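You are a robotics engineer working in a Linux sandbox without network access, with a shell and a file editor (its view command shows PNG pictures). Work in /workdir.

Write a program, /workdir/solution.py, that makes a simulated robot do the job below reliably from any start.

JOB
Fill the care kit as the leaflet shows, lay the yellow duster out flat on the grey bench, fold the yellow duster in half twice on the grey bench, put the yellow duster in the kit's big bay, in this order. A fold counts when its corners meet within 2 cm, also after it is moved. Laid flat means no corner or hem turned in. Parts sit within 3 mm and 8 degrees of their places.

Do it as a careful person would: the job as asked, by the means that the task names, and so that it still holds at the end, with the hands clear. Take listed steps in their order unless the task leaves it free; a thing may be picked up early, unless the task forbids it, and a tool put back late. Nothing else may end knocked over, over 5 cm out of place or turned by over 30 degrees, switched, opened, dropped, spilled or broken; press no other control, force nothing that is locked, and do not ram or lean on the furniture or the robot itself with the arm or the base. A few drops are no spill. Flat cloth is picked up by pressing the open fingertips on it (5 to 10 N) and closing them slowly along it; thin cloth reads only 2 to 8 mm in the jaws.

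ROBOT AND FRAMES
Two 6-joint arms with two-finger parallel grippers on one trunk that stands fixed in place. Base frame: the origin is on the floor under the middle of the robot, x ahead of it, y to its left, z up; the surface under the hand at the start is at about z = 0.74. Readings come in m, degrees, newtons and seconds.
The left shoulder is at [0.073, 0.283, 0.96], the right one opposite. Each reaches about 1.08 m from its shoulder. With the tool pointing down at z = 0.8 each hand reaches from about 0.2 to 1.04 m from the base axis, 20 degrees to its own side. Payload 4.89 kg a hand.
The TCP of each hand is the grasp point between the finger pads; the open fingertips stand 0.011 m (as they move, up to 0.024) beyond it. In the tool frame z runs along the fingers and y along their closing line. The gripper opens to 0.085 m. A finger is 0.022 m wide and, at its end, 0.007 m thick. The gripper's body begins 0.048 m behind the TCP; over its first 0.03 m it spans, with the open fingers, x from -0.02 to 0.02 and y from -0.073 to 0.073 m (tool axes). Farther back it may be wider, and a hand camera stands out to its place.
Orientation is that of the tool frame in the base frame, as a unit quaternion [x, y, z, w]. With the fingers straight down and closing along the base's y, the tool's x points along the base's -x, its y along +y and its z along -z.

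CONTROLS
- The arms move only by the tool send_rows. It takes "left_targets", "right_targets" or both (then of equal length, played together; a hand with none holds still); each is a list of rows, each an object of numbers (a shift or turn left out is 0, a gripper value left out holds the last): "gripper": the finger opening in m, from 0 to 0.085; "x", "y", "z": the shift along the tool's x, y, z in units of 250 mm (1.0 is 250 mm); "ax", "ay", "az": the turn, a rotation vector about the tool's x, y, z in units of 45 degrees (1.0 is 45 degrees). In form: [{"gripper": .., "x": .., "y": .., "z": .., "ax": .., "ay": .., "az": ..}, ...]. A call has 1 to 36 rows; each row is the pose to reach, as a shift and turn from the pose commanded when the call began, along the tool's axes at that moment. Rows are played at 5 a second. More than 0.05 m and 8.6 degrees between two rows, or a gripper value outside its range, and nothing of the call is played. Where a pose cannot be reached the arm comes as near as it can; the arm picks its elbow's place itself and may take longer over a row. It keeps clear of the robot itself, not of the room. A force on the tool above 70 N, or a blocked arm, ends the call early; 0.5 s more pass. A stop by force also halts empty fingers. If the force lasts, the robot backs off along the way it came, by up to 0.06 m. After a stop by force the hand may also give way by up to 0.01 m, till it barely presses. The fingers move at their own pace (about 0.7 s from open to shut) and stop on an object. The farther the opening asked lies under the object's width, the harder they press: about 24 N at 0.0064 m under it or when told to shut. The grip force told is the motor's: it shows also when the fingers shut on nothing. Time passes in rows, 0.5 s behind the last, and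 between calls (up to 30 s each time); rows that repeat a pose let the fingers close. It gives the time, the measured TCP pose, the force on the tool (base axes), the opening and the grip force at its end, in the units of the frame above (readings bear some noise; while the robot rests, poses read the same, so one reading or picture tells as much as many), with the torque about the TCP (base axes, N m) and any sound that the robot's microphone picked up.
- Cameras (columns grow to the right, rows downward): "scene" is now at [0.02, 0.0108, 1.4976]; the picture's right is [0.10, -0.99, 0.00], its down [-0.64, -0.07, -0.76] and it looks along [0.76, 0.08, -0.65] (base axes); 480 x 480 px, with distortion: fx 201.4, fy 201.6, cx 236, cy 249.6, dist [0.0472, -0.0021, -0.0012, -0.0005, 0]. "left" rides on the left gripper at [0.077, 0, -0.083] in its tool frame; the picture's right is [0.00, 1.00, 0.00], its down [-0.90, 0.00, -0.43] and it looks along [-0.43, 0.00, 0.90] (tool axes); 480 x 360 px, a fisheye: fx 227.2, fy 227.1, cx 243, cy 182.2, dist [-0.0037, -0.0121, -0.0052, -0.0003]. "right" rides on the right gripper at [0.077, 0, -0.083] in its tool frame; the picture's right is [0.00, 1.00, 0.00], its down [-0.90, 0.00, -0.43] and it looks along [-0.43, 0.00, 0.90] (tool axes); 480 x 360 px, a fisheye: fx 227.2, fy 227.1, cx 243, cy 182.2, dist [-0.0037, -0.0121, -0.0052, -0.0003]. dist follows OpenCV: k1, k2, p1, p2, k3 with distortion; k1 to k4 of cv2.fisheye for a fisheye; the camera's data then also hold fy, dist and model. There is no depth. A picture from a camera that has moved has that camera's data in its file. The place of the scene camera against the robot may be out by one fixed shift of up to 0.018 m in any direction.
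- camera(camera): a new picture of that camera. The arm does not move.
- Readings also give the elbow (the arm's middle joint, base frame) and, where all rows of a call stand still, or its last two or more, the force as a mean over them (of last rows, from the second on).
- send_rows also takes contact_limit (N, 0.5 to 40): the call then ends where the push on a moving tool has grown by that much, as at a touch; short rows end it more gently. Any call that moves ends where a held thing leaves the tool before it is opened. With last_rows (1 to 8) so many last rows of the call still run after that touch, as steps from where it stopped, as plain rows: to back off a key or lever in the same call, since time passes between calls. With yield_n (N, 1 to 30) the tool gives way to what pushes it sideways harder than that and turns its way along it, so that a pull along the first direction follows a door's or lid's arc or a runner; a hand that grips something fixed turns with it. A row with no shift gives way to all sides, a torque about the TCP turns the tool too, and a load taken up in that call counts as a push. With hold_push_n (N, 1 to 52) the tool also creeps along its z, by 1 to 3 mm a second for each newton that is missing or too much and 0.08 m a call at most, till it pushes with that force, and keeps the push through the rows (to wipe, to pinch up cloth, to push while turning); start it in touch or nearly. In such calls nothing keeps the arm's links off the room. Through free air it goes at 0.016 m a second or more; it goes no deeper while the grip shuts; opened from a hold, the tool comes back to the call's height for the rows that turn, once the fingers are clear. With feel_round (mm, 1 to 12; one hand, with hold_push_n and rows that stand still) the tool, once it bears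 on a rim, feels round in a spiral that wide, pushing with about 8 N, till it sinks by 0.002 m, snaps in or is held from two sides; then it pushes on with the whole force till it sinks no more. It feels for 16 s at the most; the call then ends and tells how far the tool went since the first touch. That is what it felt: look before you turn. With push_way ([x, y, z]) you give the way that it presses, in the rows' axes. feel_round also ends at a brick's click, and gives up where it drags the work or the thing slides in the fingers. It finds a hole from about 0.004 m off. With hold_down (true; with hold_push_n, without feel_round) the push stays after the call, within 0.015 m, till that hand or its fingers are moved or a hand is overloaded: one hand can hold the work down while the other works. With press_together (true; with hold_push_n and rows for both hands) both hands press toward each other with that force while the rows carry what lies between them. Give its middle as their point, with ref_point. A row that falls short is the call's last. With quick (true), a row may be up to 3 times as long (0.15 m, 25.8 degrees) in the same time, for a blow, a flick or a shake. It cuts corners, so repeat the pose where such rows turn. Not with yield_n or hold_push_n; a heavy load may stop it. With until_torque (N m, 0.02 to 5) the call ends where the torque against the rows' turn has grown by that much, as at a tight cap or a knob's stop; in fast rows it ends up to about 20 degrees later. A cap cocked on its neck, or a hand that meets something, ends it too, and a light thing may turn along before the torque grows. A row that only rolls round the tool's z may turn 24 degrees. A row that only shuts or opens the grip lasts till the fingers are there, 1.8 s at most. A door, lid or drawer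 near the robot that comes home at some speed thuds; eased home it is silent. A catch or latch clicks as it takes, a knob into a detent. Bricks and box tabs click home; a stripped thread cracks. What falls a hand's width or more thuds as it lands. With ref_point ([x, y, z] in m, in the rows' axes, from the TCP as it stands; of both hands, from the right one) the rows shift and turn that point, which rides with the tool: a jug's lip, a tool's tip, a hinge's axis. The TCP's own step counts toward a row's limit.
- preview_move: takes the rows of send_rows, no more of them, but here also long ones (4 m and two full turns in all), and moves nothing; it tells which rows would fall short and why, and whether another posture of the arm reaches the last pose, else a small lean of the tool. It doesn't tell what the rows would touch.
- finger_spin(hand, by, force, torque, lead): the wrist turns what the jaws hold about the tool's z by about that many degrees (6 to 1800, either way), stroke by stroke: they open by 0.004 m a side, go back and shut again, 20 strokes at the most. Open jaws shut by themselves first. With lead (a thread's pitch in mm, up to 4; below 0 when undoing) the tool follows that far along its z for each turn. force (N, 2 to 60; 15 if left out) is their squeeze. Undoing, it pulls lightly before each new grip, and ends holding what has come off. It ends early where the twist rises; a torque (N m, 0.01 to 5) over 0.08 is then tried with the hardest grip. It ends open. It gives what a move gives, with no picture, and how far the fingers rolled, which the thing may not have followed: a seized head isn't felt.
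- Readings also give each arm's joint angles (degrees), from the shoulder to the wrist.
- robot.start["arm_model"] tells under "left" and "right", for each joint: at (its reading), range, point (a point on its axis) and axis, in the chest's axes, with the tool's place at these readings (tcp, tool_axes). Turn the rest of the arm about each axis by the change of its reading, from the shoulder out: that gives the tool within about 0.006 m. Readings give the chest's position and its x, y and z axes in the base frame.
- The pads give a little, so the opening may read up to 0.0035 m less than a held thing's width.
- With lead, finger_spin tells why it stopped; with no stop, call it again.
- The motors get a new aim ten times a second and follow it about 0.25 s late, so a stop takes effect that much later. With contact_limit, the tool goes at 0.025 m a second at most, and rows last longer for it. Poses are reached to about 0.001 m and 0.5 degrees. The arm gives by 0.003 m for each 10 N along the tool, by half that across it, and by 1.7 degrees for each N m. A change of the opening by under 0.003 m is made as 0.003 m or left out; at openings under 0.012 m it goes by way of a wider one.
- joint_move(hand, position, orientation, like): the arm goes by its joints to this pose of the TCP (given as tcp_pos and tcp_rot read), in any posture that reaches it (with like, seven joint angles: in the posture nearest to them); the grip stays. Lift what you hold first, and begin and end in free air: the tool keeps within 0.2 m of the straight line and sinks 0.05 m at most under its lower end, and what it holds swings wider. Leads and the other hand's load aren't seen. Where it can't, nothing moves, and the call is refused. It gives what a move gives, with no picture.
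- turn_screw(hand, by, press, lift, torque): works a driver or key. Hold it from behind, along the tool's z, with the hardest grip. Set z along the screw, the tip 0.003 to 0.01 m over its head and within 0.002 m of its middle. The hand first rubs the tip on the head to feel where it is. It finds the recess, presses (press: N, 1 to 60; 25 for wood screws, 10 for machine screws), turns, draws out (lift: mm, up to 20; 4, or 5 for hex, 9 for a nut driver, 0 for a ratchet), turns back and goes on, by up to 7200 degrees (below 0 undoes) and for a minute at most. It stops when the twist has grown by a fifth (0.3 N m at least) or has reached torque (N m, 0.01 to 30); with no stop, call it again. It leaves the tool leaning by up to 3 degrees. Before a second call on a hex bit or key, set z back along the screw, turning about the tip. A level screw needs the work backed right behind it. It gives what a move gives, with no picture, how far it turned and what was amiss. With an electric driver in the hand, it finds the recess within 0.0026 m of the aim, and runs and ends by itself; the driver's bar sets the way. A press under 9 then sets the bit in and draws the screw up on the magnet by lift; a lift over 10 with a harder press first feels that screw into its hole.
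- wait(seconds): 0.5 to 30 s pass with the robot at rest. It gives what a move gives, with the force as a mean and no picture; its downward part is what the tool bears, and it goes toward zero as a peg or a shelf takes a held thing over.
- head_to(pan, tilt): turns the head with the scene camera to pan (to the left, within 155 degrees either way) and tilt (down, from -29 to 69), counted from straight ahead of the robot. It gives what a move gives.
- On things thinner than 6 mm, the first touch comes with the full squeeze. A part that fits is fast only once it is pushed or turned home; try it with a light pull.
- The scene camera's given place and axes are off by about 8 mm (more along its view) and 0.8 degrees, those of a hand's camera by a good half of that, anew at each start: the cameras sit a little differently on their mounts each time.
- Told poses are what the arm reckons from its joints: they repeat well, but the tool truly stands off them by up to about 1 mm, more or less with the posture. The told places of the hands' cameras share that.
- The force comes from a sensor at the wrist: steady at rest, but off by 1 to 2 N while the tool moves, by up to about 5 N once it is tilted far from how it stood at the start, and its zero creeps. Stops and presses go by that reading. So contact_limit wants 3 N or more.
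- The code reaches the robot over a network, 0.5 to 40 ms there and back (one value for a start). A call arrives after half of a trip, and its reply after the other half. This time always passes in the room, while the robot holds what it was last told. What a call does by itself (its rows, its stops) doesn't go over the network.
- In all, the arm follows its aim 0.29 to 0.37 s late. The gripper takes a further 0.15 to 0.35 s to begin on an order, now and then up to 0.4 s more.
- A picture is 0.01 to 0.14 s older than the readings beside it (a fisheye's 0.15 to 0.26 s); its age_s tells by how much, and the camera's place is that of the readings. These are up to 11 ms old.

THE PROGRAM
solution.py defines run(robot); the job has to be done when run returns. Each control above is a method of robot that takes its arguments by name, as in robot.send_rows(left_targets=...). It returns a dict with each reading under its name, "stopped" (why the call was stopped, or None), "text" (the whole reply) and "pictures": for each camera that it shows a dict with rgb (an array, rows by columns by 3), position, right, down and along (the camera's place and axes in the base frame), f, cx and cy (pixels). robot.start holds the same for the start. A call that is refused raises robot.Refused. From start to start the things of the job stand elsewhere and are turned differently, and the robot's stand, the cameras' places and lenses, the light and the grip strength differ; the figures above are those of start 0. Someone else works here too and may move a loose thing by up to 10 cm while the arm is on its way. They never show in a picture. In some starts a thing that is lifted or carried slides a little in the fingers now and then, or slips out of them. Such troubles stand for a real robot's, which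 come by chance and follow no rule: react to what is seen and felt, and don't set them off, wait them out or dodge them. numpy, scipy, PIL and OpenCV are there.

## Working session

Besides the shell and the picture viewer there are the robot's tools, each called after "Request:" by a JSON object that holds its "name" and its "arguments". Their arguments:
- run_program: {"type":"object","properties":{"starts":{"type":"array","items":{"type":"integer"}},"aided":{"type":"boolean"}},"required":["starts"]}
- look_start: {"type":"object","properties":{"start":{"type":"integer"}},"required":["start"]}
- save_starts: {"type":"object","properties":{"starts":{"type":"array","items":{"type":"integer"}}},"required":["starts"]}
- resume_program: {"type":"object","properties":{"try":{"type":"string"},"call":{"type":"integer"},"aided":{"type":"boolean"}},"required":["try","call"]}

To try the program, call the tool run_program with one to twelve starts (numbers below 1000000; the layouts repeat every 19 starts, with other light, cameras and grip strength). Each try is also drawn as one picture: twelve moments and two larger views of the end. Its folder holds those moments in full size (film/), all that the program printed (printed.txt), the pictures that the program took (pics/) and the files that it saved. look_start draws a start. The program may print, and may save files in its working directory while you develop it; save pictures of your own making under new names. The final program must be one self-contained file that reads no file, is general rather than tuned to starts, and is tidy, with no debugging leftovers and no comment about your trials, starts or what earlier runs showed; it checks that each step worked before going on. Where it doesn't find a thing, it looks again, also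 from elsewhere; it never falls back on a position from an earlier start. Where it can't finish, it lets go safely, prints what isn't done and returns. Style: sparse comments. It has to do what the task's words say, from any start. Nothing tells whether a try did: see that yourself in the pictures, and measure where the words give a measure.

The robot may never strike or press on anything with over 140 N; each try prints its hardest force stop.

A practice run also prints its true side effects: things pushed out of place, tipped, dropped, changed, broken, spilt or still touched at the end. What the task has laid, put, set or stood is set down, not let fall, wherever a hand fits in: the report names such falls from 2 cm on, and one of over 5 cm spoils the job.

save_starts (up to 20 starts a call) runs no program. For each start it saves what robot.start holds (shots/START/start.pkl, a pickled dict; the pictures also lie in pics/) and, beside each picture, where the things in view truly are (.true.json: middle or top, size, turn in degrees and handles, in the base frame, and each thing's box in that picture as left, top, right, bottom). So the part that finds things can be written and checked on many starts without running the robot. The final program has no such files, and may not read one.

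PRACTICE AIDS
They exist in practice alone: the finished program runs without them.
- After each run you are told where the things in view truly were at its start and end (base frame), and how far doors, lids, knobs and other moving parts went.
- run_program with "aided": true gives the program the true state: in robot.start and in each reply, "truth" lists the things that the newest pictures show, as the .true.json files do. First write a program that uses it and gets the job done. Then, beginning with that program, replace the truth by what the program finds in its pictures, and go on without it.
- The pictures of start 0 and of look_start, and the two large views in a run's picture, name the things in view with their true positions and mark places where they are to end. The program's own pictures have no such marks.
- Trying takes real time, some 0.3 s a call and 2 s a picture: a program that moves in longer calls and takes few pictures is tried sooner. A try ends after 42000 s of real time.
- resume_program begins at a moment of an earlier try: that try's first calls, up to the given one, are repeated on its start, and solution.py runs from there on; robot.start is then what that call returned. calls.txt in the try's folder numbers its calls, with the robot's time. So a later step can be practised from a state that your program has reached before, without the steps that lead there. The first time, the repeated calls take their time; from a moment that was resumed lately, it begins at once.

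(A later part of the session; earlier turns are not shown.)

```bash
cd /workdir && cat src/c1_outline.py
```

```text
# ---------------------------------------------------------------- seeing the duster

SIDE, PINCH, BITE, TIP = 0.313, 0.044, 0.025, fingertip(0)
TRIM, OVERHANG = 0.012, 0.014
SCOOP = [(-30, 12, 56, 0), (-24, -5, 80, 14), (-10, -24, 80, 25), (-4, -20, 80, 25), (-3, -10, 70, 25), (-2, 0, 55, 25),
         (3, 5, 38, 25), (6, 7, 19, 25), (8, 8, 0, 25)]


class Outline:
    """The duster from above; its points run anticlockwise, a millimetre apart."""

    def __init__(self, views, grid, allowed, z):
        yellow, seen = grid.mosaic(views, [view.yellow() for view in views], z)
        mask = cv2.morphologyEx(np.uint8((yellow > 0.5) & allowed), cv2.MORPH_OPEN, np.ones((7, 7)))
        contours = cv2.findContours(mask, cv2.RETR_EXTERNAL, cv2.CHAIN_APPROX_NONE)[0]
        contour = max(contours, key=cv2.contourArea, default=None)
        self.area = 0 if contour is None else cv2.contourArea(contour) * grid.cell ** 2 / SIDE ** 2
        if self.area < 0.04:
            raise Trouble("the duster is not in sight")
        self.grid, self.mask = grid, cv2.drawContours(np.zeros_like(mask), [contour], 0, 1, -1)
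        self.open = cv2.erode(np.uint8((seen > 0) & allowed), np.ones((5, 5)), borderValue=0)
        raw = gaussian_filter1d(grid.place(contour[:, 0, ::-1]), 1.5, axis=0, mode="wrap")
        raw = raw if cv2.contourArea(np.float32(raw), True) > 0 else raw[::-1]
        run = np.cumsum(norm(raw - np.roll(raw, 1, 0)))
        steps = np.arange(0, run[-1], 0.001)
        self.points = np.column_stack([*(np.interp(steps, run, v, period=run[-1]) for v in raw.T), np.full(len(steps), z)])
        self.middle = at(grid.xy[self.mask > 0].mean(0), z)
        self.whole = self.holds(self.points, self.open).all()
        self.quad = self.quadrangle()

    def holds(self, points, mask=None):
        index = (points[..., :2] - self.grid.low) / self.grid.cell
        return pick(self.mask if mask is None else mask, index[..., ::-1]) > 0

    def stretch(self, i, j):
        return np.roll(self.points, -i, 0)[:(j - i) % len(self.points) + 1]

    def angles(self, reach):
        """The inner angle at each point, between the points so many millimetres off."""
        a, b = (np.roll(self.points, s * reach, 0) - self.points for s in (-1, 1))
        return np.degrees(np.arctan2(np.cross(a, b)[:, 2], (a * b).sum(1))) % 360

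    def tips(self):
        """The outline's corners, each with a mark from 0 to 1 for looking like a corner of the cloth."""
        near, middling, far = map(self.angles, (14, 28, 55))
        tips = np.flatnonzero((middling == minimum_filter1d(middling, 41, mode="wrap")) & (middling < 150))
        return [(k, np.exp(-(max(near[k] - 104, 0) / 16) ** 2 - ((middling[k] - 95) / 17) ** 2 - ((far[k] - 92) / 22) ** 2))
                for k in tips]

    def quadrangle(self):
        """Where straight lines along its four sides meet; the first side is the one nearest to the robot."""
        yaw = wrap(cv2.minAreaRect(np.float32(self.points[:, :2]))[2], 90)
        ends = [np.argmax(self.points @ toward(yaw + way)) for way in (135, 225, 315, 45)]
        lines = []
        for i, j in zip(ends, np.roll(ends, -1)):
            side = self.stretch(i, j if j != i else j + 2)
            side = side[len(side) // 12:len(side) - len(side) // 12, :2]
            normal = np.linalg.svd(side - side.mean(0), full_matrices=False)[2][1]
            lines.append([*normal, normal @ side.mean(0)])
        pairs = np.stack([np.roll(lines, 1, 0), lines], 1)
        return np.array([at(np.linalg.lstsq(pair[:, :2], pair[:, 2], rcond=None)[0], self.middle[2]) for pair in pairs])

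    def sides(self):
        return norm(np.roll(self.quad, -1, 0) - self.quad)

    def flaw(self):
        """How far the outline strays from its quadrangle, and the quadrangle's corners from the outline."""
        quad = np.float32(self.quad[:, :2])
        strays = max(abs(cv2.pointPolygonTest(quad, p[:2].tolist(), True)) for p in self.points[::4])
        return strays, max(norm(self.points - corner).min() for corner in self.quad)

    def footing(self, tip, along, inward, hem):
        """Where to pinch it near this tip: both fingertips on the cloth, or at least astride of it."""
        a, b = (v.reshape(-1, 1) for v in np.meshgrid(np.arange(0.014, 0.1, 0.002), np.arange(-0.03, 0.07, 0.002)))
        places = tip + a * along + b * inward
        pads = places[:, None] + [0.009 * s * along + 0.027 * t * inward for s in (-1, 0, 1) for t in (-1, 1)]
        bare = 1 - self.holds(pads).mean(1) + 9 * ~self.holds(places)
        return places[np.argmin((a + abs(b - 0.03 * hem)).ravel() + (0.3 if hem else 0.04) * bare)]

    def pairs(self, last):
        """Pairs of places to lift it by, the best first, as (places, inward, whether along a hem)."""
        found = []
        for (i, first), (j, second) in itertools.permutations(self.tips(), 2):
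            a, b = self.points[[i, j]]
            length, along = norm(b - a), unit(b - a)
            inward = np.cross(UP, along)
            bulge = abs((self.stretch(i, j) - a) @ inward).max()
            straight = bulge < 0.016 and (max(first, second) > 0.25 or length > 0.26) or bulge < 0.04 and self.area > 0.6
            hem = (straight and self.area > 0.25 and 0.16 < length < SIDE + 0.02
                   and self.holds(self.stretch(i, j), self.open).mean() > 0.7)
            worth = 0.6 * min(length, 0.3) + 0.06 * (first + second) - 0.1 * (length > 0.35 and self.area > 0.36)
            if hem:
                worth = 0.3 + (0.4 + first + second) * min(length / 0.3, 1) ** 3 * (1 + 0.3 * inward @ last - 15 * bulge)
            if length > 0.13 and (hem or i < j):
                found.append((worth, (self.footing(a, along, inward, hem), self.footing(b, -along, inward, hem)), inward, hem))
        return [option[1:] for option in sorted(found, key=lambda option: -option[0])]

    def singles(self):
        """Places for one hand, as (place, closing line): near its corners first, then farther in."""
        tips = [self.points[k] for k, _ in sorted(self.tips(), key=lambda tip: -tip[1])]
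        places = []
        for depth, tip in itertools.product((0.04, 0.075), tips):
            near = self.points[norm(self.points - tip) < 0.04]
            inward = unit(near.mean(0) - tip)
            places.append((tip + depth * inward, inward))
        places += [(self.middle, toward(way)) for way in (0, 90)]
        return [(place, way) for place, way in places if self.holds(place)]
```

```bash
cd /workdir && cat src/c2_duster.py
```

```text
# ---------------------------------------------------------------- spreading, folding and stowing the duster

def pose(arm, tip, yaw, lean=0):
    """The hand's pose with its shut fingertips at this place, its wrist ahead by lean, as far as its reach allows."""
    R = arm.leaning(tip + TIP * UP, turn([0, 1, 0], lean) @ down(yaw), 0.022)
    return tip - TIP * R[:, 2], R


def scooping(arm, tip, opening, dip, way=90):
    """The hand's pose and opening with its near fingertip at this place, lower than the far one by the angle dip."""
    R = turn(toward(way), -dip) @ down(way - 90 - 90 * arm.sign)
    return tip - fingertip(opening) * R[:, 2] + arm.sign * opening / 2 * R[:, 1], R, opening


class Duster:
    def __init__(self, scene):
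        self.scene, self.rig = scene, scene.rig
        self.arms = self.rig.arms
        self.front, self.y = scene.front, scene.tray.p[1] - 0.305
        self.lane = np.clip(0, self.y - 0.07, self.y + 0.06)
        self.last, self.missed = np.zeros(3), []
        scene.duster = np.zeros((0, 3))
        scene.update()

    def pack(self):
        for _ in range(4):
            try:
                return self.stow(self.turn_round(self.fold_again(self.fold(self.spread()))))
            except Trouble as trouble:
                print("duster:", trouble)
                self.let_go()
        raise Trouble("the duster is not folded and in its bay")

    def lookout(self):
        return {arm: (*pose(arm, at([self.front + 0.17, self.y + arm.sign * 0.145], 1.02), -90 * arm.sign), OPEN)
                for arm in self.arms}

    def bare(self, grid):
        """Where nothing but the duster is yellow."""
        tray = self.scene.tray
        parts = (tray.outside(grid.xy) < 0.003) & (tray.local(grid.xy)[..., 0] > BAY[1, 0] + 0.008)
        return (grid.xy[..., 0] > self.front + 0.001) & ~parts & ~self.scene.leaflet.screens(grid.xy)

    def outline(self, views, right, left, z):
        grid = Grid([self.front - 0.02, self.y - right], [self.front + 0.55, self.y + left], 0.001)
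        return Outline(views, grid, self.bare(grid), z)

    def look(self, z=BENCH + 0.002):
        def raised(arm, height, aside):
            p = at(arm.p + [0, aside * arm.sign, 0], max(arm.p[2], height))
            return p, arm.leaning(p, arm.R, 0.012)

        self.rig.move({arm: [raised(arm, 0.88, 0.01), raised(arm, 0.97, 0.05), goal]
                       for arm, goal in self.lookout().items()}, rest=3)
        return self.outline([self.rig.look(arm) for arm in self.arms], 0.38, 0.44, z)

    def seek(self):
        """Looks for it all over the bench."""
        views = []
        for y in 0.35, 0, -0.35, -0.6:
            place = at([self.front + 0.17, self.y + y], 0)
            views += self.scene.views(self.scene.nearest(place), [(place, yaw, 0.3) for yaw in (-70, 70)])
        try:
            return self.outline(views, 0.7, 0.62, BENCH + 0.008)
        except Trouble:
            raise Lost("the duster is nowhere to be seen") from None

    def standing(self, arm, place, yaw, opening, tilt=np.eye(3)):
        """The pose with open fingertips just above this place; for reach it leans only about the closing line."""
        for pitch in sorted(range(-30, 31, 3), key=abs):
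            R = tilt @ down(yaw, pitch)
            p = at(place, self.scene.level(place) + 0.009 + 0.011 * abs(R[2, 0])) - fingertip(opening) * R[:, 2]
            if arm.reaches(p - 0.03 * R[:, 2], R, 0.008):
                break
        return p, R

    def abreast(self, middle, z, apart, way, yaws, lean=0):
        """Both hands' poses about this middle; way is the heading from the right one to the left one."""
        return {arm: pose(arm, at(middle, z) + arm.sign * apart / 2 * toward(way), way + yaws[arm], lean)
                for arm in self.arms}

    def approach(self, spots, opening):
        """The way from where the hands are down to these poses."""
        def above(arm, height, aside):
            p = spots[arm][0] + [0, aside * arm.sign, height]
            return p, arm.leaning(p, spots[arm][1], 0.012), opening

        return [{arm: (arm.p, arm.R) for arm in spots}, {arm: above(arm, 0.16, 0.07) for arm in spots},
                {arm: above(arm, 0.1, 0) for arm in spots}, spots]

    def clearance(self, spots, route, opening=PINCH):
        """The least room on the way to these poses and along the route; below 0 if the hands cannot go there."""
        if any(self.scene.headroom(p, R, opening) < 0.002 or p[0] < self.front + 0.012 or
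               any(norm(p - miss) < 0.015 for miss in self.missed) for p, R in spots.values()):
            return -1
        least, route = 0.03, self.approach(spots, opening) + route
        for k, (start, goal) in enumerate(zip(route, route[1:])):
            ways = {arm: arm.between(start[arm], goal[arm]) for arm in goal}
            angle = max(angle for angle, _ in ways.values())
            count = max(angle / 20, *(norm(goal[arm][0] - start[arm][0]) / 0.04 for arm in goal))
            for s in np.linspace(0, 1, 2 + int(count))[1:]:
                poses = {arm: way(s) for arm, (_, way) in ways.items()}
                if k > 2 and angle > 150 or not all(arm.reaches(*poses[arm], 0.003) for arm in poses):
                    return -1
                least = min(least, self.rig.gap(poses) - 0.018,
                            *(self.scene.room(arm, *poses[arm], opening)[0] - 0.002 for arm in poses))
                if least < 0:
                    return least
        return least

    def follow(self, route, speed=0.15, rest=0):
        self.rig.move({arm: [step[arm] for step in route] for arm in route[0]}, speed, rest)

    def descend(self, spots, opening):
        self.follow(self.approach(spots, opening)[1:-1], 0.2, 1)
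        self.follow([spots], 0.06, 1)

    def press(self, spots, opening):
        """Bears on the cloth with some ten newtons."""
        self.descend(spots, opening)
        self.rig.play({arm: [(arm.p, arm.R, opening)] * 12 for arm in spots}, hold_push_n=8)
        self.rig.move({arm: [(arm.p - UP * np.clip(0.0003 * (10 - arm.force[2]), 0, 0.002),)] for arm in spots})

    def gather(self, spots):
        """Presses the open fingertips on the cloth and shuts them."""
        self.descend(spots, PINCH)
        grips = [PINCH] * 9 + [0.034, 0.024, 0.014, 0, 0, 0]
        self.rig.play({arm: [(arm.p, arm.R, grip) for grip in grips] for arm in spots}, hold_push_n=7)
        self.lift(spots)

    def lift(self, spots):
        self.rig.move({arm: [(arm.p + 0.012 * UP, None, 0)] for arm in spots}, 0.05, 1)
        empty = [spots[arm][0] for arm in spots if arm.width < 0.0012]
        self.missed = self.missed + empty if empty else []
        if empty:
            raise Trouble("the fingers did not get hold of it")

    def release(self, sweep=None):
        arms = [arm for arm in self.arms if arm.grip == 0]
        self.rig.move({arm: [(None, None, 0.04)] for arm in arms}, rest=1)
        if sweep:
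            self.follow(sweep, 0.05)
        self.rise(arms)

    def rise(self, arms, height=0.04):
        self.rig.move({arm: [(arm.p + height * UP, arm.leaning(arm.p + height * UP, arm.R, 0.008))] for arm in arms}, 0.1)

    def let_go(self):
        """Frees the hands; if it still hangs from one, that one lays it on the bench."""
        self.rig.settle(*self.arms)
        holders = [arm for arm in self.arms if arm.grip == 0 and arm.width > 0.001 and arm.p[2] > BENCH + 0.07]
        holder = max(holders, key=lambda arm: arm.width, default=None)
        for arm in self.arms:
            if arm.grip == 0 and arm is not holder:
                self.rig.go(arm, grip=PINCH, rest=1)
        if holder:
            other = self.rig.other(holder)
            p = at(other.p + [0, 0.1 * other.sign, 0], max(other.p[2], 0.95))
            self.rig.go(other, p, other.leaning(p, other.R, 0.012))
            self.scene.park(other)
            self.trail(holder, self.trail_route(holder, holder.p, holder.yaw()))

    def is_flat(self, outline):
        strays, blunt = outline.flaw()
        return outline.whole and min(outline.sides()) > SIDE - 0.015 and strays < 0.009 and blunt < 0.008

    def spread(self):
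        """Lifts it and drags it out over the bench, until it lies flat."""
        best = stalled = 0
        for _ in range(16):
            try:
                outline = self.look()
            except Trouble as trouble:
                print("duster:", trouble)
                outline, stalled = self.seek(), 2
            if self.is_flat(outline):
                return outline
            stalled = stalled + 1 if stalled > 1 or outline.area < min(best + 0.04, 0.6) else 0
            best = max(best, outline.area)
            try:
                plan = stalled < 2 and self.choose_drag(outline)
                self.last = np.zeros(3)
                if plan:
                    self.drag_out(*plan)
                else:
                    best = stalled = 0
                    self.unfurl(outline)
            except Trouble as trouble:
                print("duster:", trouble)
                self.let_go()
        raise Trouble("it does not come to lie flat")

    def trail_route(self, arm, place, yaw):
        """Straight up, and then down aslant across the bench."""
        near, far = (at([self.front + x, self.y + arm.sign * y], z) for x, y, z in ((0.05, -0.15, 1.16), (0.27, 0.1, 0.765)))
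        return [{arm: pose(arm, tip, yaw)} for tip in (
            at(place, max(place[2], 0.86)), at(place, 1.16) + 0.3 * at(near - place, 0), near,
            0.2 * near + 0.8 * far - 0.03 * UP, far, at(far, BENCH + 0.008))]

    def trail(self, arm, route):
        self.follow(route[:3], 0.15, 4)
        self.follow(route[3:], 0.12, 1)
        self.release()

    def unfurl(self, outline):
        """Hangs it from one hand, and lays it out again."""
        for arm in sorted(self.arms, key=lambda arm: -arm.sign * (outline.middle[1] - self.y / 2)):
            self.scene.park(self.rig.other(arm))
            self.scene.travel(arm, *self.lookout()[arm])
            for (place, way), side in itertools.product(outline.singles(), (90, -90)):
                spots = {arm: self.standing(arm, place, heading(way) + side, PINCH)}
                route = self.trail_route(arm, place, heading(way) + side)
                if self.clearance(spots, route) > 0:
                    self.gather(spots)
                    return self.trail(arm, route)
        self.missed = []
        raise Trouble("no hand finds a place to take it by")

    def drag_route(self, apart, yaws, away):
        y = self.y - max(apart / 2 - 0.138, 0)
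        steps = ([(0.06, 1.11), (-0.025, 1.11), (-0.025, 0.855), (0.1, 0.8), (0.25, 0.772), (0.24, 0.745)] if away else
                 [(0.3, 1.075), (0.355, 1.015), (0.135, 0.795), (0.107, 0.772), (0.117, 0.745)])
        return [self.abreast([self.front + x, y], z, apart, 90, yaws) for x, z in steps]

    def choose_drag(self, outline):
        for places, inward, hem in outline.pairs(self.last)[:12]:
            plans = []
            for (p, q), *turns in itertools.product((places, places[::-1]), (-180, 0), (0, -180)):
                way, apart, yaws = heading(p - q), norm(p - q), dict(zip(self.arms, turns))
                away = not hem or inward @ toward(way - 90) < 0
                spots = {arm: self.standing(arm, place, way + yaws[arm], PINCH) for arm, place in zip(self.arms, (p, q))}
                lifted = [self.abreast((p + q) / 2, z, apart, way, yaws) for z in (0.82, 0.92)]
                if abs(wrap(way - 90)) < 125:
                    room = self.clearance(spots, lifted + self.drag_route(apart, yaws, away))
                    plans.append((min(room, 0.01) + 0.004 * away * (room > 0) - 1e-5 * abs(wrap(way - 90)), room,
                                  spots, lifted, apart, yaws, away))
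            best = max(plans, key=lambda plan: plan[0])
            if best[1] > 0:
                return best[2:]
        return None

    def drag_out(self, spots, lifted, apart, yaws, away):
        self.gather(spots)
        self.follow([*lifted, self.drag_route(apart, yaws, away)[0]], rest=3)
        self.rig.move({arm: [(arm.p + [0, arm.sign * (0.44 - apart) / 2, 0],)] for arm in self.arms}, contact_limit=3)
        self.rig.settle(*self.arms)
        apart = max(norm(self.arms[0].p - self.arms[1].p) - 0.018, apart - 0.003)
        self.rig.move({arm: [(None, None, 0)] for arm in self.arms})
        if min(arm.width for arm in self.arms) < 0.001:
            raise Trouble("it slipped out of the fingers")
        route = self.drag_route(apart, yaws, away)
        self.follow(route[:-1], 0.13, 1)
        self.follow(route[-1:], 0.05)
        self.last = toward(0 if away else 180)
        self.smooth(self.last)

    def smooth(self, way):
        """Opens the fingertips pressed on the pleats that they made, and strokes the corners outward."""
        steps = [(0, 0, 0)] * 6 + [(grip / 2, 0, grip) for grip in np.arange(0.012, 0.045, 0.004)]
        steps += [(0.022 + 0.045 * s, 0.009 * s, PINCH) for s in np.linspace(0, 1.1, 12).clip(0, 1)]
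        self.rig.play({arm: [(arm.p + ahead * way + [0, aside * arm.sign, 0], arm.R, grip) for ahead, aside, grip in steps]
                       for arm in self.arms}, hold_push_n=4)
        self.rise(self.arms)

    def fold(self, outline):
        """Lifts it by the middles of two hems, so that it hangs in half, and lays it down sideways."""
        a, b, c, d = outline.quad
        along = unit(c + d - a - b)
        near, far = (a + b) / 2 + 0.014 * along, (c + d) / 2 - 0.014 * along
        apart, plans = norm(far - near), []
        for y in sorted(self.y + np.linspace(-0.09, 0.09, 7), key=abs):
            side = 1 if y > self.y - 0.02 else -1
            for (p, q), *turns in itertools.product(((near, far), (far, near)), (0, 180), (0, 180)):
                way, yaws = heading(p - q), dict(zip(self.arms, turns))
                spots = {arm: self.standing(arm, place, way + yaws[arm], PINCH) for arm, place in zip(self.arms, (p, q))}
                route = [self.abreast((p + q) / 2, z, apart, way, yaws) for z in (0.8, 0.925)]
                route += [self.abreast([self.front + 0.175, y + side * s], z, apart, 180 * (abs(way) > 90), yaws)
                          for s, z in ((-0.19, 0.925), (-0.19, 0.886), (-0.07, 0.859), (0.055, 0.76), (0.07, 0.755),
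                                       (0.07, 0.751), (0.1, 0.751))]
                plans.append((self.clearance(spots, route), spots, route))
            room, spots, route = max(plans, key=lambda plan: plan[0])
            if room > 0.008:
                break
        if room < 0:
            raise Trouble("the hands have no room for the first fold")
        self.gather(spots)
        self.follow(route[:4], 0.12, 3)
        self.follow(route[4:-1], 0.1)
        self.release(route[-1:])
        outline = self.look(BENCH + 0.004)
        self.check(outline, SIDE)
        return outline

    def check(self, outline, length):
        sides = outline.sides()
        if not outline.whole or abs(sides[::2] - SIDE / 2).max() > 0.012 or abs(sides[1::2] - length).max() > 0.015:
            raise Trouble("its corners do not meet")

    def scoop(self, outline):
        """Draws its near edge out over the bench's, where the near fingers lift all layers into the jaws."""
        a, b, c, d = outline.quad
        apart, way = norm(a - b) - 0.032, heading(a - b)
        middle = at((a + b) / 2 - 0.016 * toward(way - 90), BENCH + 0.009)
        spots = {arm: scooping(arm, middle + arm.sign * apart / 2 * toward(way), 0.056, 0, way)[:2] for arm in self.arms}
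        if self.clearance(spots, []) < 0:
            raise Trouble("the hands have no room at its near edge")
        self.press(spots, 0.056)
        edge = at([self.front - TRIM, self.lane], BENCH)

        def step(ahead, high, opening, dip):
            return {arm: scooping(arm, edge + [ahead, arm.sign * apart / 2, high], opening, dip) for arm in self.arms}

        self.follow([{arm: (at(p, arm.p[2]), R) for arm, (p, R, _) in step(-0.016 - OVERHANG, 0, 0.056, 0).items()}], 0.04)
        self.follow([step(-0.016 - OVERHANG, 0.012, 0.056, 0)], 0.05)
        steps = [step(x / 1000, z / 1000, w / 1000, dip) for a, b in zip(SCOOP, SCOOP[1:])
                 for x, z, w, dip in np.linspace(a, b, 5)[1:]]
        self.rig.play({arm: [step[arm] for step in steps] for arm in self.arms})
        self.lift(spots)
        return edge, apart

    def carry(self, middle, apart, steps, way=90):
        """The route of both hands with a scooped edge; the steps are (ahead of this middle, height)."""
        yaws = dict(zip(self.arms, (-180, 0)))
        return [self.abreast(middle + ahead * toward(way - 90), z, apart, way, yaws) for ahead, z in steps]

    def fold_again(self, outline):
        """Takes the near end over to the far one."""
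        edge, apart = self.scoop(outline)
        length = outline.sides()[1::2].mean() - OVERHANG
        self.follow(self.carry(edge, apart, [(0.05, 0.8), (0.14, 0.855)]), 0.08, 2)
        grid = Grid(edge + [length - 0.08, -0.13, 0], edge + [length + 0.03, 0.13, 0], 0.001)
        _, _, c, d = Outline([self.rig.look(arm) for arm in self.arms], grid, self.bare(grid), BENCH + 0.003).quad
        if abs(norm(d - c) - SIDE / 2) > 0.02:
            raise Trouble("its far end does not lie flat")
        route = self.carry((c + d) / 2, apart, [(-BITE - 0.035, 0.8), (-BITE - 0.004, 0.76), (-BITE, 0.749),
                                                (0.012 - BITE, 0.754), (0.035 - BITE, 0.775)], heading(d - c))
        self.follow(route[:3], 0.06, 1)
        self.release(route[3:])
        outline = self.look(BENCH + 0.007)
        self.check(outline, SIDE / 2)
        return outline

    def turn_round(self, outline):
        """Presses on its middle and swings it round, so that the open edge comes to the front."""
        a, b, c, d = outline.quad
        arm, yaw = self.rig.left, heading(a + d - b - c)
        self.scene.park(self.rig.right)
        spots = {arm: self.standing(arm, outline.middle, yaw, 0.075)}
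        if self.clearance(spots, [], 0.075) < 0:
            raise Trouble("the hand has no room to turn it")
        self.press(spots, 0.075)
        place = at([self.front + 0.12, self.lane], arm.p[2])
        self.rig.move({arm: [(place,), (place, down(0)), (place, down(-90))]}, 0.05, 1)
        self.rig.play({arm: [(place + k * 0.008 * UP, arm.R, arm.grip) for k in range(1, 7)]})
        outline = self.look(BENCH + 0.007)
        self.check(outline, SIDE / 2)
        return outline

    def stow(self, outline):
        """Takes it by its open edge, and lays it into the bay from the far side."""
        tray = self.scene.tray
        edge, apart = self.scoop(outline)
        self.follow(self.carry(edge, apart, [(0.045, 0.82), (0.12, 0.92)]), 0.08)
        route = self.carry(tray.place((BAY[0, 0], 0), 0), apart, [
            (0.12, 0.92), (0.18, 0.905), (0.176, 0.875), (0.098, 0.82), (0.056, 0.778), (0.046, 0.758),
            (0.038, 0.767), (0.02, 0.8)], heading(tray.R[:, 1]))
        self.follow(route[:2], 0.1, 2)
        self.follow(route[2:6], 0.06, 1)
        self.release(route[6:])
        self.follow([route[0]])
        self.scene.park(self.rig.right)
        views = self.scene.views(self.rig.left, [(tray.place((-0.02, 0), 0), 0, 0.25)])
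        outline = self.outline(views, 0, 0.5, FLOOR + 0.007)
        self.check(outline, SIDE / 2)
        corners = tray.local(outline.quad)
        if (corners < BAY[0] - 0.004).any() or (corners > BAY[1] + 0.004).any():
            raise Trouble("it does not lie inside the bay")
```

```bash
cd /workdir && cat src/b4_scene.py src/b3_tray.py
```

```text
# ---------------------------------------------------------------- the scene

class Scene:
    """What is known of the bench, and moves that keep clear of it."""

    def __init__(self, rig):
        self.rig, self.parts = rig, {}
        self.duster = np.zeros((0, 3))
        self.tray = self.board = self.leaflet = None

    def survey(self):
        """Finds the things on the bench, and where the cameras really sit on the hands."""
        for x, y in (0.56, 0.3), (0.68, 0.34), (0.5, 0.36), (0.62, 0.2):
            high = {arm: at([x, arm.sign * y], 1.07) for arm in self.rig.arms}
            self.rig.move({arm: [(at(arm.p, max(arm.p[2], 1.06)),), (p, arm.leaning(p, down()), OPEN)]
                           for arm, p in high.items()}, rest=2)
            try:
                return self.find_things(*map(self.rig.look, self.rig.arms))
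            except Trouble as trouble:
                print("survey:", trouble)
        raise Lost("the things on the bench could not be made out")

    def calibrate(self, arm, slab, views):
        fit([slab], views, reaches=np.geomspace(0.01, 0.001, 10), mount=arm.mount)
        if slab.sharp < 0.7:
            arm.mount[:] = 0
            raise Trouble("the %s camera's views do not agree" % arm.side)

    def find_things(self, left_view, right_view):
        left, right = self.rig.arms
        views = [left_view, right_view]
        self.tray = Tray.find([left_view], Grid([0.3, -0.2], [1.2, 0.8], 0.004))
        if self.tray is None or self.tray.sharp < 0.45:
            raise Trouble("the tray is not in sight")
        beside = Grid([0.3, -0.8], [1.2, self.tray.p[1] - 0.3], 0.004)
        self.board = Board.find([right_view], beside)
        if self.board is None or self.board.sharp < 0.3:
            raise Trouble("the parts board is not in sight")
        self.front, self.end = bench_edges(views, self.tray)
        behind = Grid([self.front + 0.25, -0.6], [self.front + 0.75, 0.7], 0.004)
        self.leaflet = Leaflet.find(views, behind)
        left.parked = at([0.42, min(0.5, self.end - 0.2)], 1.02), down()
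        self.update()

        holes = self.tray.place((0.06, 0), BENCH)
        of_tray = self.views(left, [(holes - [0.06, 0, 0], 0, 0.27), (holes, 75, 0.14), (holes, -75, 0.14),
                                    (holes + [0.03, 0, 0], 0, 0.14)])
        self.calibrate(left, self.tray, [left_view, *of_tray])
        self.park(left)
        of_parts = self.views(right, [(self.board.p + [x, y, 0], yaw, height) for x, y, yaw, height in (
            (-0.06, 0, 0, 0.26), (0, -0.03, 80, 0.21), (0, 0.03, -80, 0.21), (0.1, -0.02, 0, 0.22))])
        self.calibrate(right, self.board, [right_view, *of_parts])
        around = Grid([self.front - 0.03, self.board.p[1] - 0.3], self.board.p + 0.33, 0.003)
        found = sum((search(name, of_parts, around) for name in HOLES), [])
        for part in sorted(found, key=lambda part: -part.mark):
            if part.mark > SURE and part.name not in self.parts and all(
                    norm(part.p - other.p) > 0.02 for other in self.parts.values()):
                self.parts[part.name] = part
        for part in self.parts.values():
            self.seat(part)
        fit([self.board, *self.parts.values()], of_parts, reaches=(0.002, 0.001, 0.001), mount=right.mount)
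        views += of_tray + of_parts
        self.front, self.end = bench_edges(views, self.tray)
        self.leaflet = Leaflet.find(views, behind)
        self.chart_duster(views)

    def chart_duster(self, views):
        grid = Grid([self.front, -0.7], [self.front + 0.55, 0.7], 0.005)
        yellow, seen = grid.mosaic(views, [view.yellow() for view in views], BENCH + 0.01)
        mask = (yellow > 0.5) & (self.tray.outside(grid.xy) > 0.005) & (self.leaflet.outside(grid.xy) > 0.01)
        for part in self.parts.values():
            mask &= norm(grid.xy - part.p[:2]) > 0.04
        mask = cv2.morphologyEx(mask.astype(np.uint8), cv2.MORPH_OPEN, np.ones((5, 5)))
        height = np.minimum(0.03 + 2 * grid.cell * cv2.distanceTransform(mask, cv2.DIST_L2, 3), 0.08)
        cells = (mask > 0) & (np.indices(mask.shape) % 2 == 0).all(0)
        self.duster = np.vstack([np.column_stack([grid.xy[cells], BENCH + s * height[cells]]) for s in (0.4, 1)])
        self.update()

    def update(self, without=None):
        """Gathers points on all that the hands have to keep clear of."""
        skins = [part.skin(0.007)[0] for part in self.others(without)]
        self.cloud = np.vstack([self.duster, self.leaflet.skin(), *skins])

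    def others(self, name):
        return [part for part in self.parts.values() if part.name != name]

    def level(self, points):
        """The height of what carries things at these places."""
        z = np.where(np.asarray(points)[..., 0] < self.front - 0.01, 0, BENCH)
        z = np.where(self.board.solid(points), Board.top, z)
        z = np.where(self.tray.outside(points) == 0, FLOOR, z)
        return np.where(self.tray.solid(points), Tray.top, z)

    def seat(self, part):
        """Holds a part that rests on one level to that level in further fits."""
        rims = part.rims()
        levels = self.level(rims)
        sink = rims[:, 2].min() - levels.max()
        if np.ptp(levels) == 0 and abs(sink) < 0.005 and (abs(part.axis[2]) > 0.99 or abs(part.axis[2]) < 0.1):
            if abs(part.axis[2]) > 0.99:
                part.R = frame(np.sign(part.axis[2]) * UP)
                part.allow(0.02, 0.0003, 0.002)
            part.p[2] -= part.rims()[:, 2].min() - levels.max()

    def walls(self, centres, radii):
        """How far these balls stay from the wall at the bench's left end, its lamp, and the shelf over the back."""
        shelf = norm(np.maximum([self.front + 0.43, 1.28] - centres[:, ::2], 0))
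        lamp = norm(np.maximum((centres - [self.front + 0.16, self.end - 0.04, 1.06]) * [1, -1, 1], 0))
        return (np.min([self.end + 0.03 - centres[:, 1], shelf, lamp], 0) - radii).min()

    def headroom(self, p, R, *openings):
        """How far the gripper stays above the bench, the board and the tray."""
        middles, sizes = (np.vstack(v) for v in zip(*map(hand_boxes, openings)))
        points = p + (middles[:, None] + sizes[:, None] * CORNERS).reshape(-1, 3) @ R.T
        return (points[:, 2] - self.level(points)).min()

    def room(self, arm, p, R, opening, held=None):
        """The least distance from the arm, and from what it holds, to the things around; and to what is below."""
        middles, sizes = hand_boxes(opening)
        near = self.cloud[norm(self.cloud - p + 0.08 * R[:, 2]) < 0.23]
        gaps = [0.1, norm(np.maximum(abs(((near - p) @ R)[:, None] - middles) - sizes, 0)).min(initial=1)]
        centres, radii = arm.balls(p, R)
        gaps.append(self.walls(centres, radii))
        centres, radii = centres[18:54], radii[18:54]
        gaps.append((norm(self.cloud[self.cloud[:, 2] > 0.85][::3, None] - centres) - radii).min(initial=1))
        below = [self.headroom(p, R, opening), (centres[:, 2] - radii).min() - Tray.top]
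        if held:
            gaps.append(held.distance(near).min(initial=1))
            below.append((held.rims()[:, 2] - self.level(held.rims())).min())
        return min(gaps), min(below)

    def travel(self, arm, p, R, opening=None, held=None, rest=2):
        """Goes to this pose on the free level that asks for the least way up or down."""
        wide = max(arm.grip, opening or 0) if held is None else 2 * held.radius
        far = norm((p - arm.p)[:2]) > 0.1
        levels = max(arm.p[2], p[2]) + 0.012 * np.arange(-20, 25)
        for z in sorted(levels[levels > BENCH], key=lambda z: abs(z - arm.p[2]) + abs(z - p[2]) - 0.1 * z):
            ends = [(at(q, z), arm.leaning(at(q, z), S, 0.012)) for q, S in ((arm.p, arm.R), (p, R))]
            angle, pose = arm.between(*ends)
            poses = [pose(s) for s in np.linspace(0, 1, 2 + int(max(norm(p - arm.p) / 0.02, angle / 10)))]
            carried = [held and held.moved(q + S @ arm.R.T @ (held.p - arm.p) - held.p, S @ arm.R.T) for q, S in poses]
            rooms = (self.room(arm, *pose, wide, part) for pose, part in zip(poses, carried))
            if all(around > 0.012 and below > (0.075 if far else 0.012) for around, below in rooms):
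                break
        else:
            raise Trouble("the %s hand has no free way" % arm.side)
        poses.append((p, R))
        if p is not arm.parked[0] and min(self.rig.gap({arm: pose}) for pose in poses) < 0.12:
            self.park(self.rig.other(arm))
        if min(self.rig.gap({arm: pose}) for pose in poses) < min(0.03, self.rig.gap({}) - 0.005):
            raise Trouble("the arms are in each other's way")
        self.rig.move({arm: [ends[0], (*ends[1], opening), (p, R)]}, speed=0.13 if held else 0.22, rest=rest)

    def park(self, arm):
        """Takes the arm off to its own side."""
        if norm(arm.p - arm.parked[0]) > 0.02:
            top = at(arm.p, max(arm.p[2], 0.92))
            self.rig.go(arm, top, arm.leaning(top, arm.R, 0.012))
            self.travel(arm, *arm.parked, rest=0)

    def views(self, arm, wishes):
        """Pictures from above these places (place, yaw, height of the hand), as far as the hand can get there."""
        views = []
        for xy, yaw, height in wishes:
            for back in np.arange(0, 0.3, 0.02):
                p = at(xy[:2] - back * unit(xy - arm.base)[:2], BENCH + height)
                R = arm.leaning(p, down(yaw))
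                if self.rig.allows(arm, p, R) and R[2, 2] < -0.8 and min(self.room(arm, p, R, OPEN)) > 0.02:
                    self.travel(arm, p, R, OPEN)
                    views.append(self.rig.look(arm))
                    break
        if not views:
            raise Trouble("the %s hand cannot get a view" % arm.side)
        return views

    def nearest(self, xy):
        return min(self.rig.arms, key=lambda arm: norm(arm.base[:2] - xy[:2]))


# ---------------------------------------------------------------- the tray, the board and the bench

# The leaflet's order; each place from the tray's middle, and the radius of the ring or rim around it.
HOLES = {"cream stick": (0.133, 0.096, 0.0143), "orange stick": (0.133, 0.051, 0.0139),
         "brown stick": (0.133, 0.006, 0.0138), "black stick": (0.133, -0.039, 0.0137),
         "brush": (0.133, -0.091, 0.0116), "green tin": (0.072, 0.078, 0.0303), "red tin": (0.072, 0, 0.0303),
         "bottle": (0.072, -0.078, 0.0174)}
BAY = np.array([[-0.1565, -0.1115], [0.035, 0.1115]])
FLOOR, DEPTH = BENCH + 0.006, 0.016


class Slab:
    """A rectangular thing on the bench; p is the middle of its outline, which lies at the level top."""
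    yaws = range(-90, 90, 3)

    def __init__(self, xy, yaw):
        self.p, self.R = at(xy, self.top), turn(UP, yaw)
        self.points, self.tangents = self.outline(0.008)

    @classmethod
    def outline(cls, spacing):
        return rectangle(-cls.half, cls.half, spacing)

    def prior(self):
        return self.p, self.R, np.diag(np.array([0.02, 0.02, 1e-5, 1e-5, 1e-5, 0.1]) ** -2)

    def edges(self, eye):
        return self.p + self.points @ self.R.T, self.tangents @ self.R.T

    def hides(self, points, eye):
        share = np.maximum(self.top - points[:, 2:], 0) / (eye[2] - points[:, 2:])
        return (points[:, 2] < self.top - 0.001) & self.solid(points + share * (eye - points))

    def local(self, xy):
        return (np.asarray(xy)[..., :2] - self.p[:2]) @ self.R[:2, :2]

    def place(self, xy, z):
        return at(self.p + self.R @ at(xy, 0), z)

    def outside(self, xy):
        """How far these places are from it, seen from above."""
        return norm(np.maximum(abs(self.local(xy)) - self.half, 0))

    def solid(self, points):
        return self.outside(points) == 0

    @classmethod
    def find(cls, views, grid, others=()):
        """The best match in these views, by the step from dark to light across its outline."""
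        slopes = 0
        for view in views:
            uv = view.project(grid.points(cls.top))
            image = cv2.GaussianBlur(pick(view.tint, uv)[..., 0], (0, 0), 1)
            slopes = slopes + np.clip(np.gradient(image), -0.03, 0.03) * (pick(view.clear, uv) > 0.99)
        span, options = int(norm(cls.half) / grid.cell) + 1, []
        for yaw in cls.yaws:
            points, tangents = (v @ turn(UP, yaw).T for v in cls.outline(grid.cell))
            kernels = np.zeros((2, 2 * span + 1, 2 * span + 1), np.float32)
            i, j = np.round(points[:, :2] / grid.cell + span).astype(int).T
            kernels[:, i, j] = np.cross(UP, tangents)[:, :2].T
            score = sum(cv2.filter2D(s, -1, k, borderType=cv2.BORDER_CONSTANT) for s, k in zip(slopes, kernels))
            options += [(score.max(), cls(xy, yaw)) for xy in grid.peaks(score, 1, 0)]
        found = [slab for _, slab in sorted(options, key=lambda option: -option[0])[:2]]
        for slab in found:
            fit([slab], views, others)
        return max(found, key=lambda slab: slab.sharp, default=None)


class Board(Slab):
    top, half = BENCH + 0.008, np.array([0.15, 0.105])


class Leaflet(Slab):
    """It stands like a tent, and is found by the foot of its face."""
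    top, half, yaws = BENCH, np.array([0.097, 0.21]), range(-39, 40, 2)

    @classmethod
    def outline(cls, spacing):
        points, tangents = super().outline(spacing)
        foot = points[:, 0] < 0.001 - cls.half[0]
        return points[foot], tangents[foot]

    def screens(self, xy):
        """Whether these places lie under it or behind it, where its pictures would seem to be."""
        x, y = np.moveaxis(self.local(xy), -1, 0)
        return (x > 0.004 - self.half[0]) & (abs(y) < self.half[1] + 0.01 + 0.3 * (x + self.half[0]))

    def skin(self):
        x, y = np.meshgrid(np.linspace(-1, 1, 31), np.linspace(-1, 1, 25))
        return self.p + np.dstack([x * self.half[0], y * self.half[1], 0.268 * (1 - abs(x))]).reshape(-1, 3) @ self.R.T


class Tray(Slab):
    top, half, yaws = FLOOR + DEPTH, np.array([0.165, 0.12]), range(-180, 180, 3)

    def __init__(self, xy, yaw):
        super().__init__(xy, yaw)
        lines = [(self.points, self.tangents), rectangle(*BAY)]
        lines += [([x, y, 0] + r * ring(r, 0.002), np.cross(UP, ring(r, 0.002))) for x, y, r in HOLES.values()]
        self.points, self.tangents = (np.vstack(v) for v in zip(*lines))

    def solid(self, points):
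        xy = self.local(points)
        return super().solid(points) & ~((xy > BAY[0]) & (xy < BAY[1])).all(-1)

    def seated(self, name):
        """The part as it stands in its hole."""
        part = Part(name, self.place(HOLES[name], FLOOR))
        part.p[2] += part.height / 2
        return part


def bench_edges(views, tray):
    """The x of the bench's front edge and the y of its left end, where the wooden trim meets the grey top."""
    grid = Grid([0.25, -0.6], [1.0, 1.0], 0.002)
    tint, seen = grid.mosaic(views, [view.tint[..., 2] for view in views])
    valid = cv2.erode(np.uint8((seen > 0) & (tray.outside(grid.xy) > 0.02)), np.ones((7, 7)))
    along_x, along_y = np.gradient(cv2.GaussianBlur(tint.clip(0, 0.3), (0, 0), 1)) * valid
    front = along_x.sum(1).argmin()
    end = (along_y[front:].sum(0) * (grid.xy[0, :, 1] > tray.p[1])).argmax()
    return grid.place((front, end)) + [-0.003, 0.003]
```

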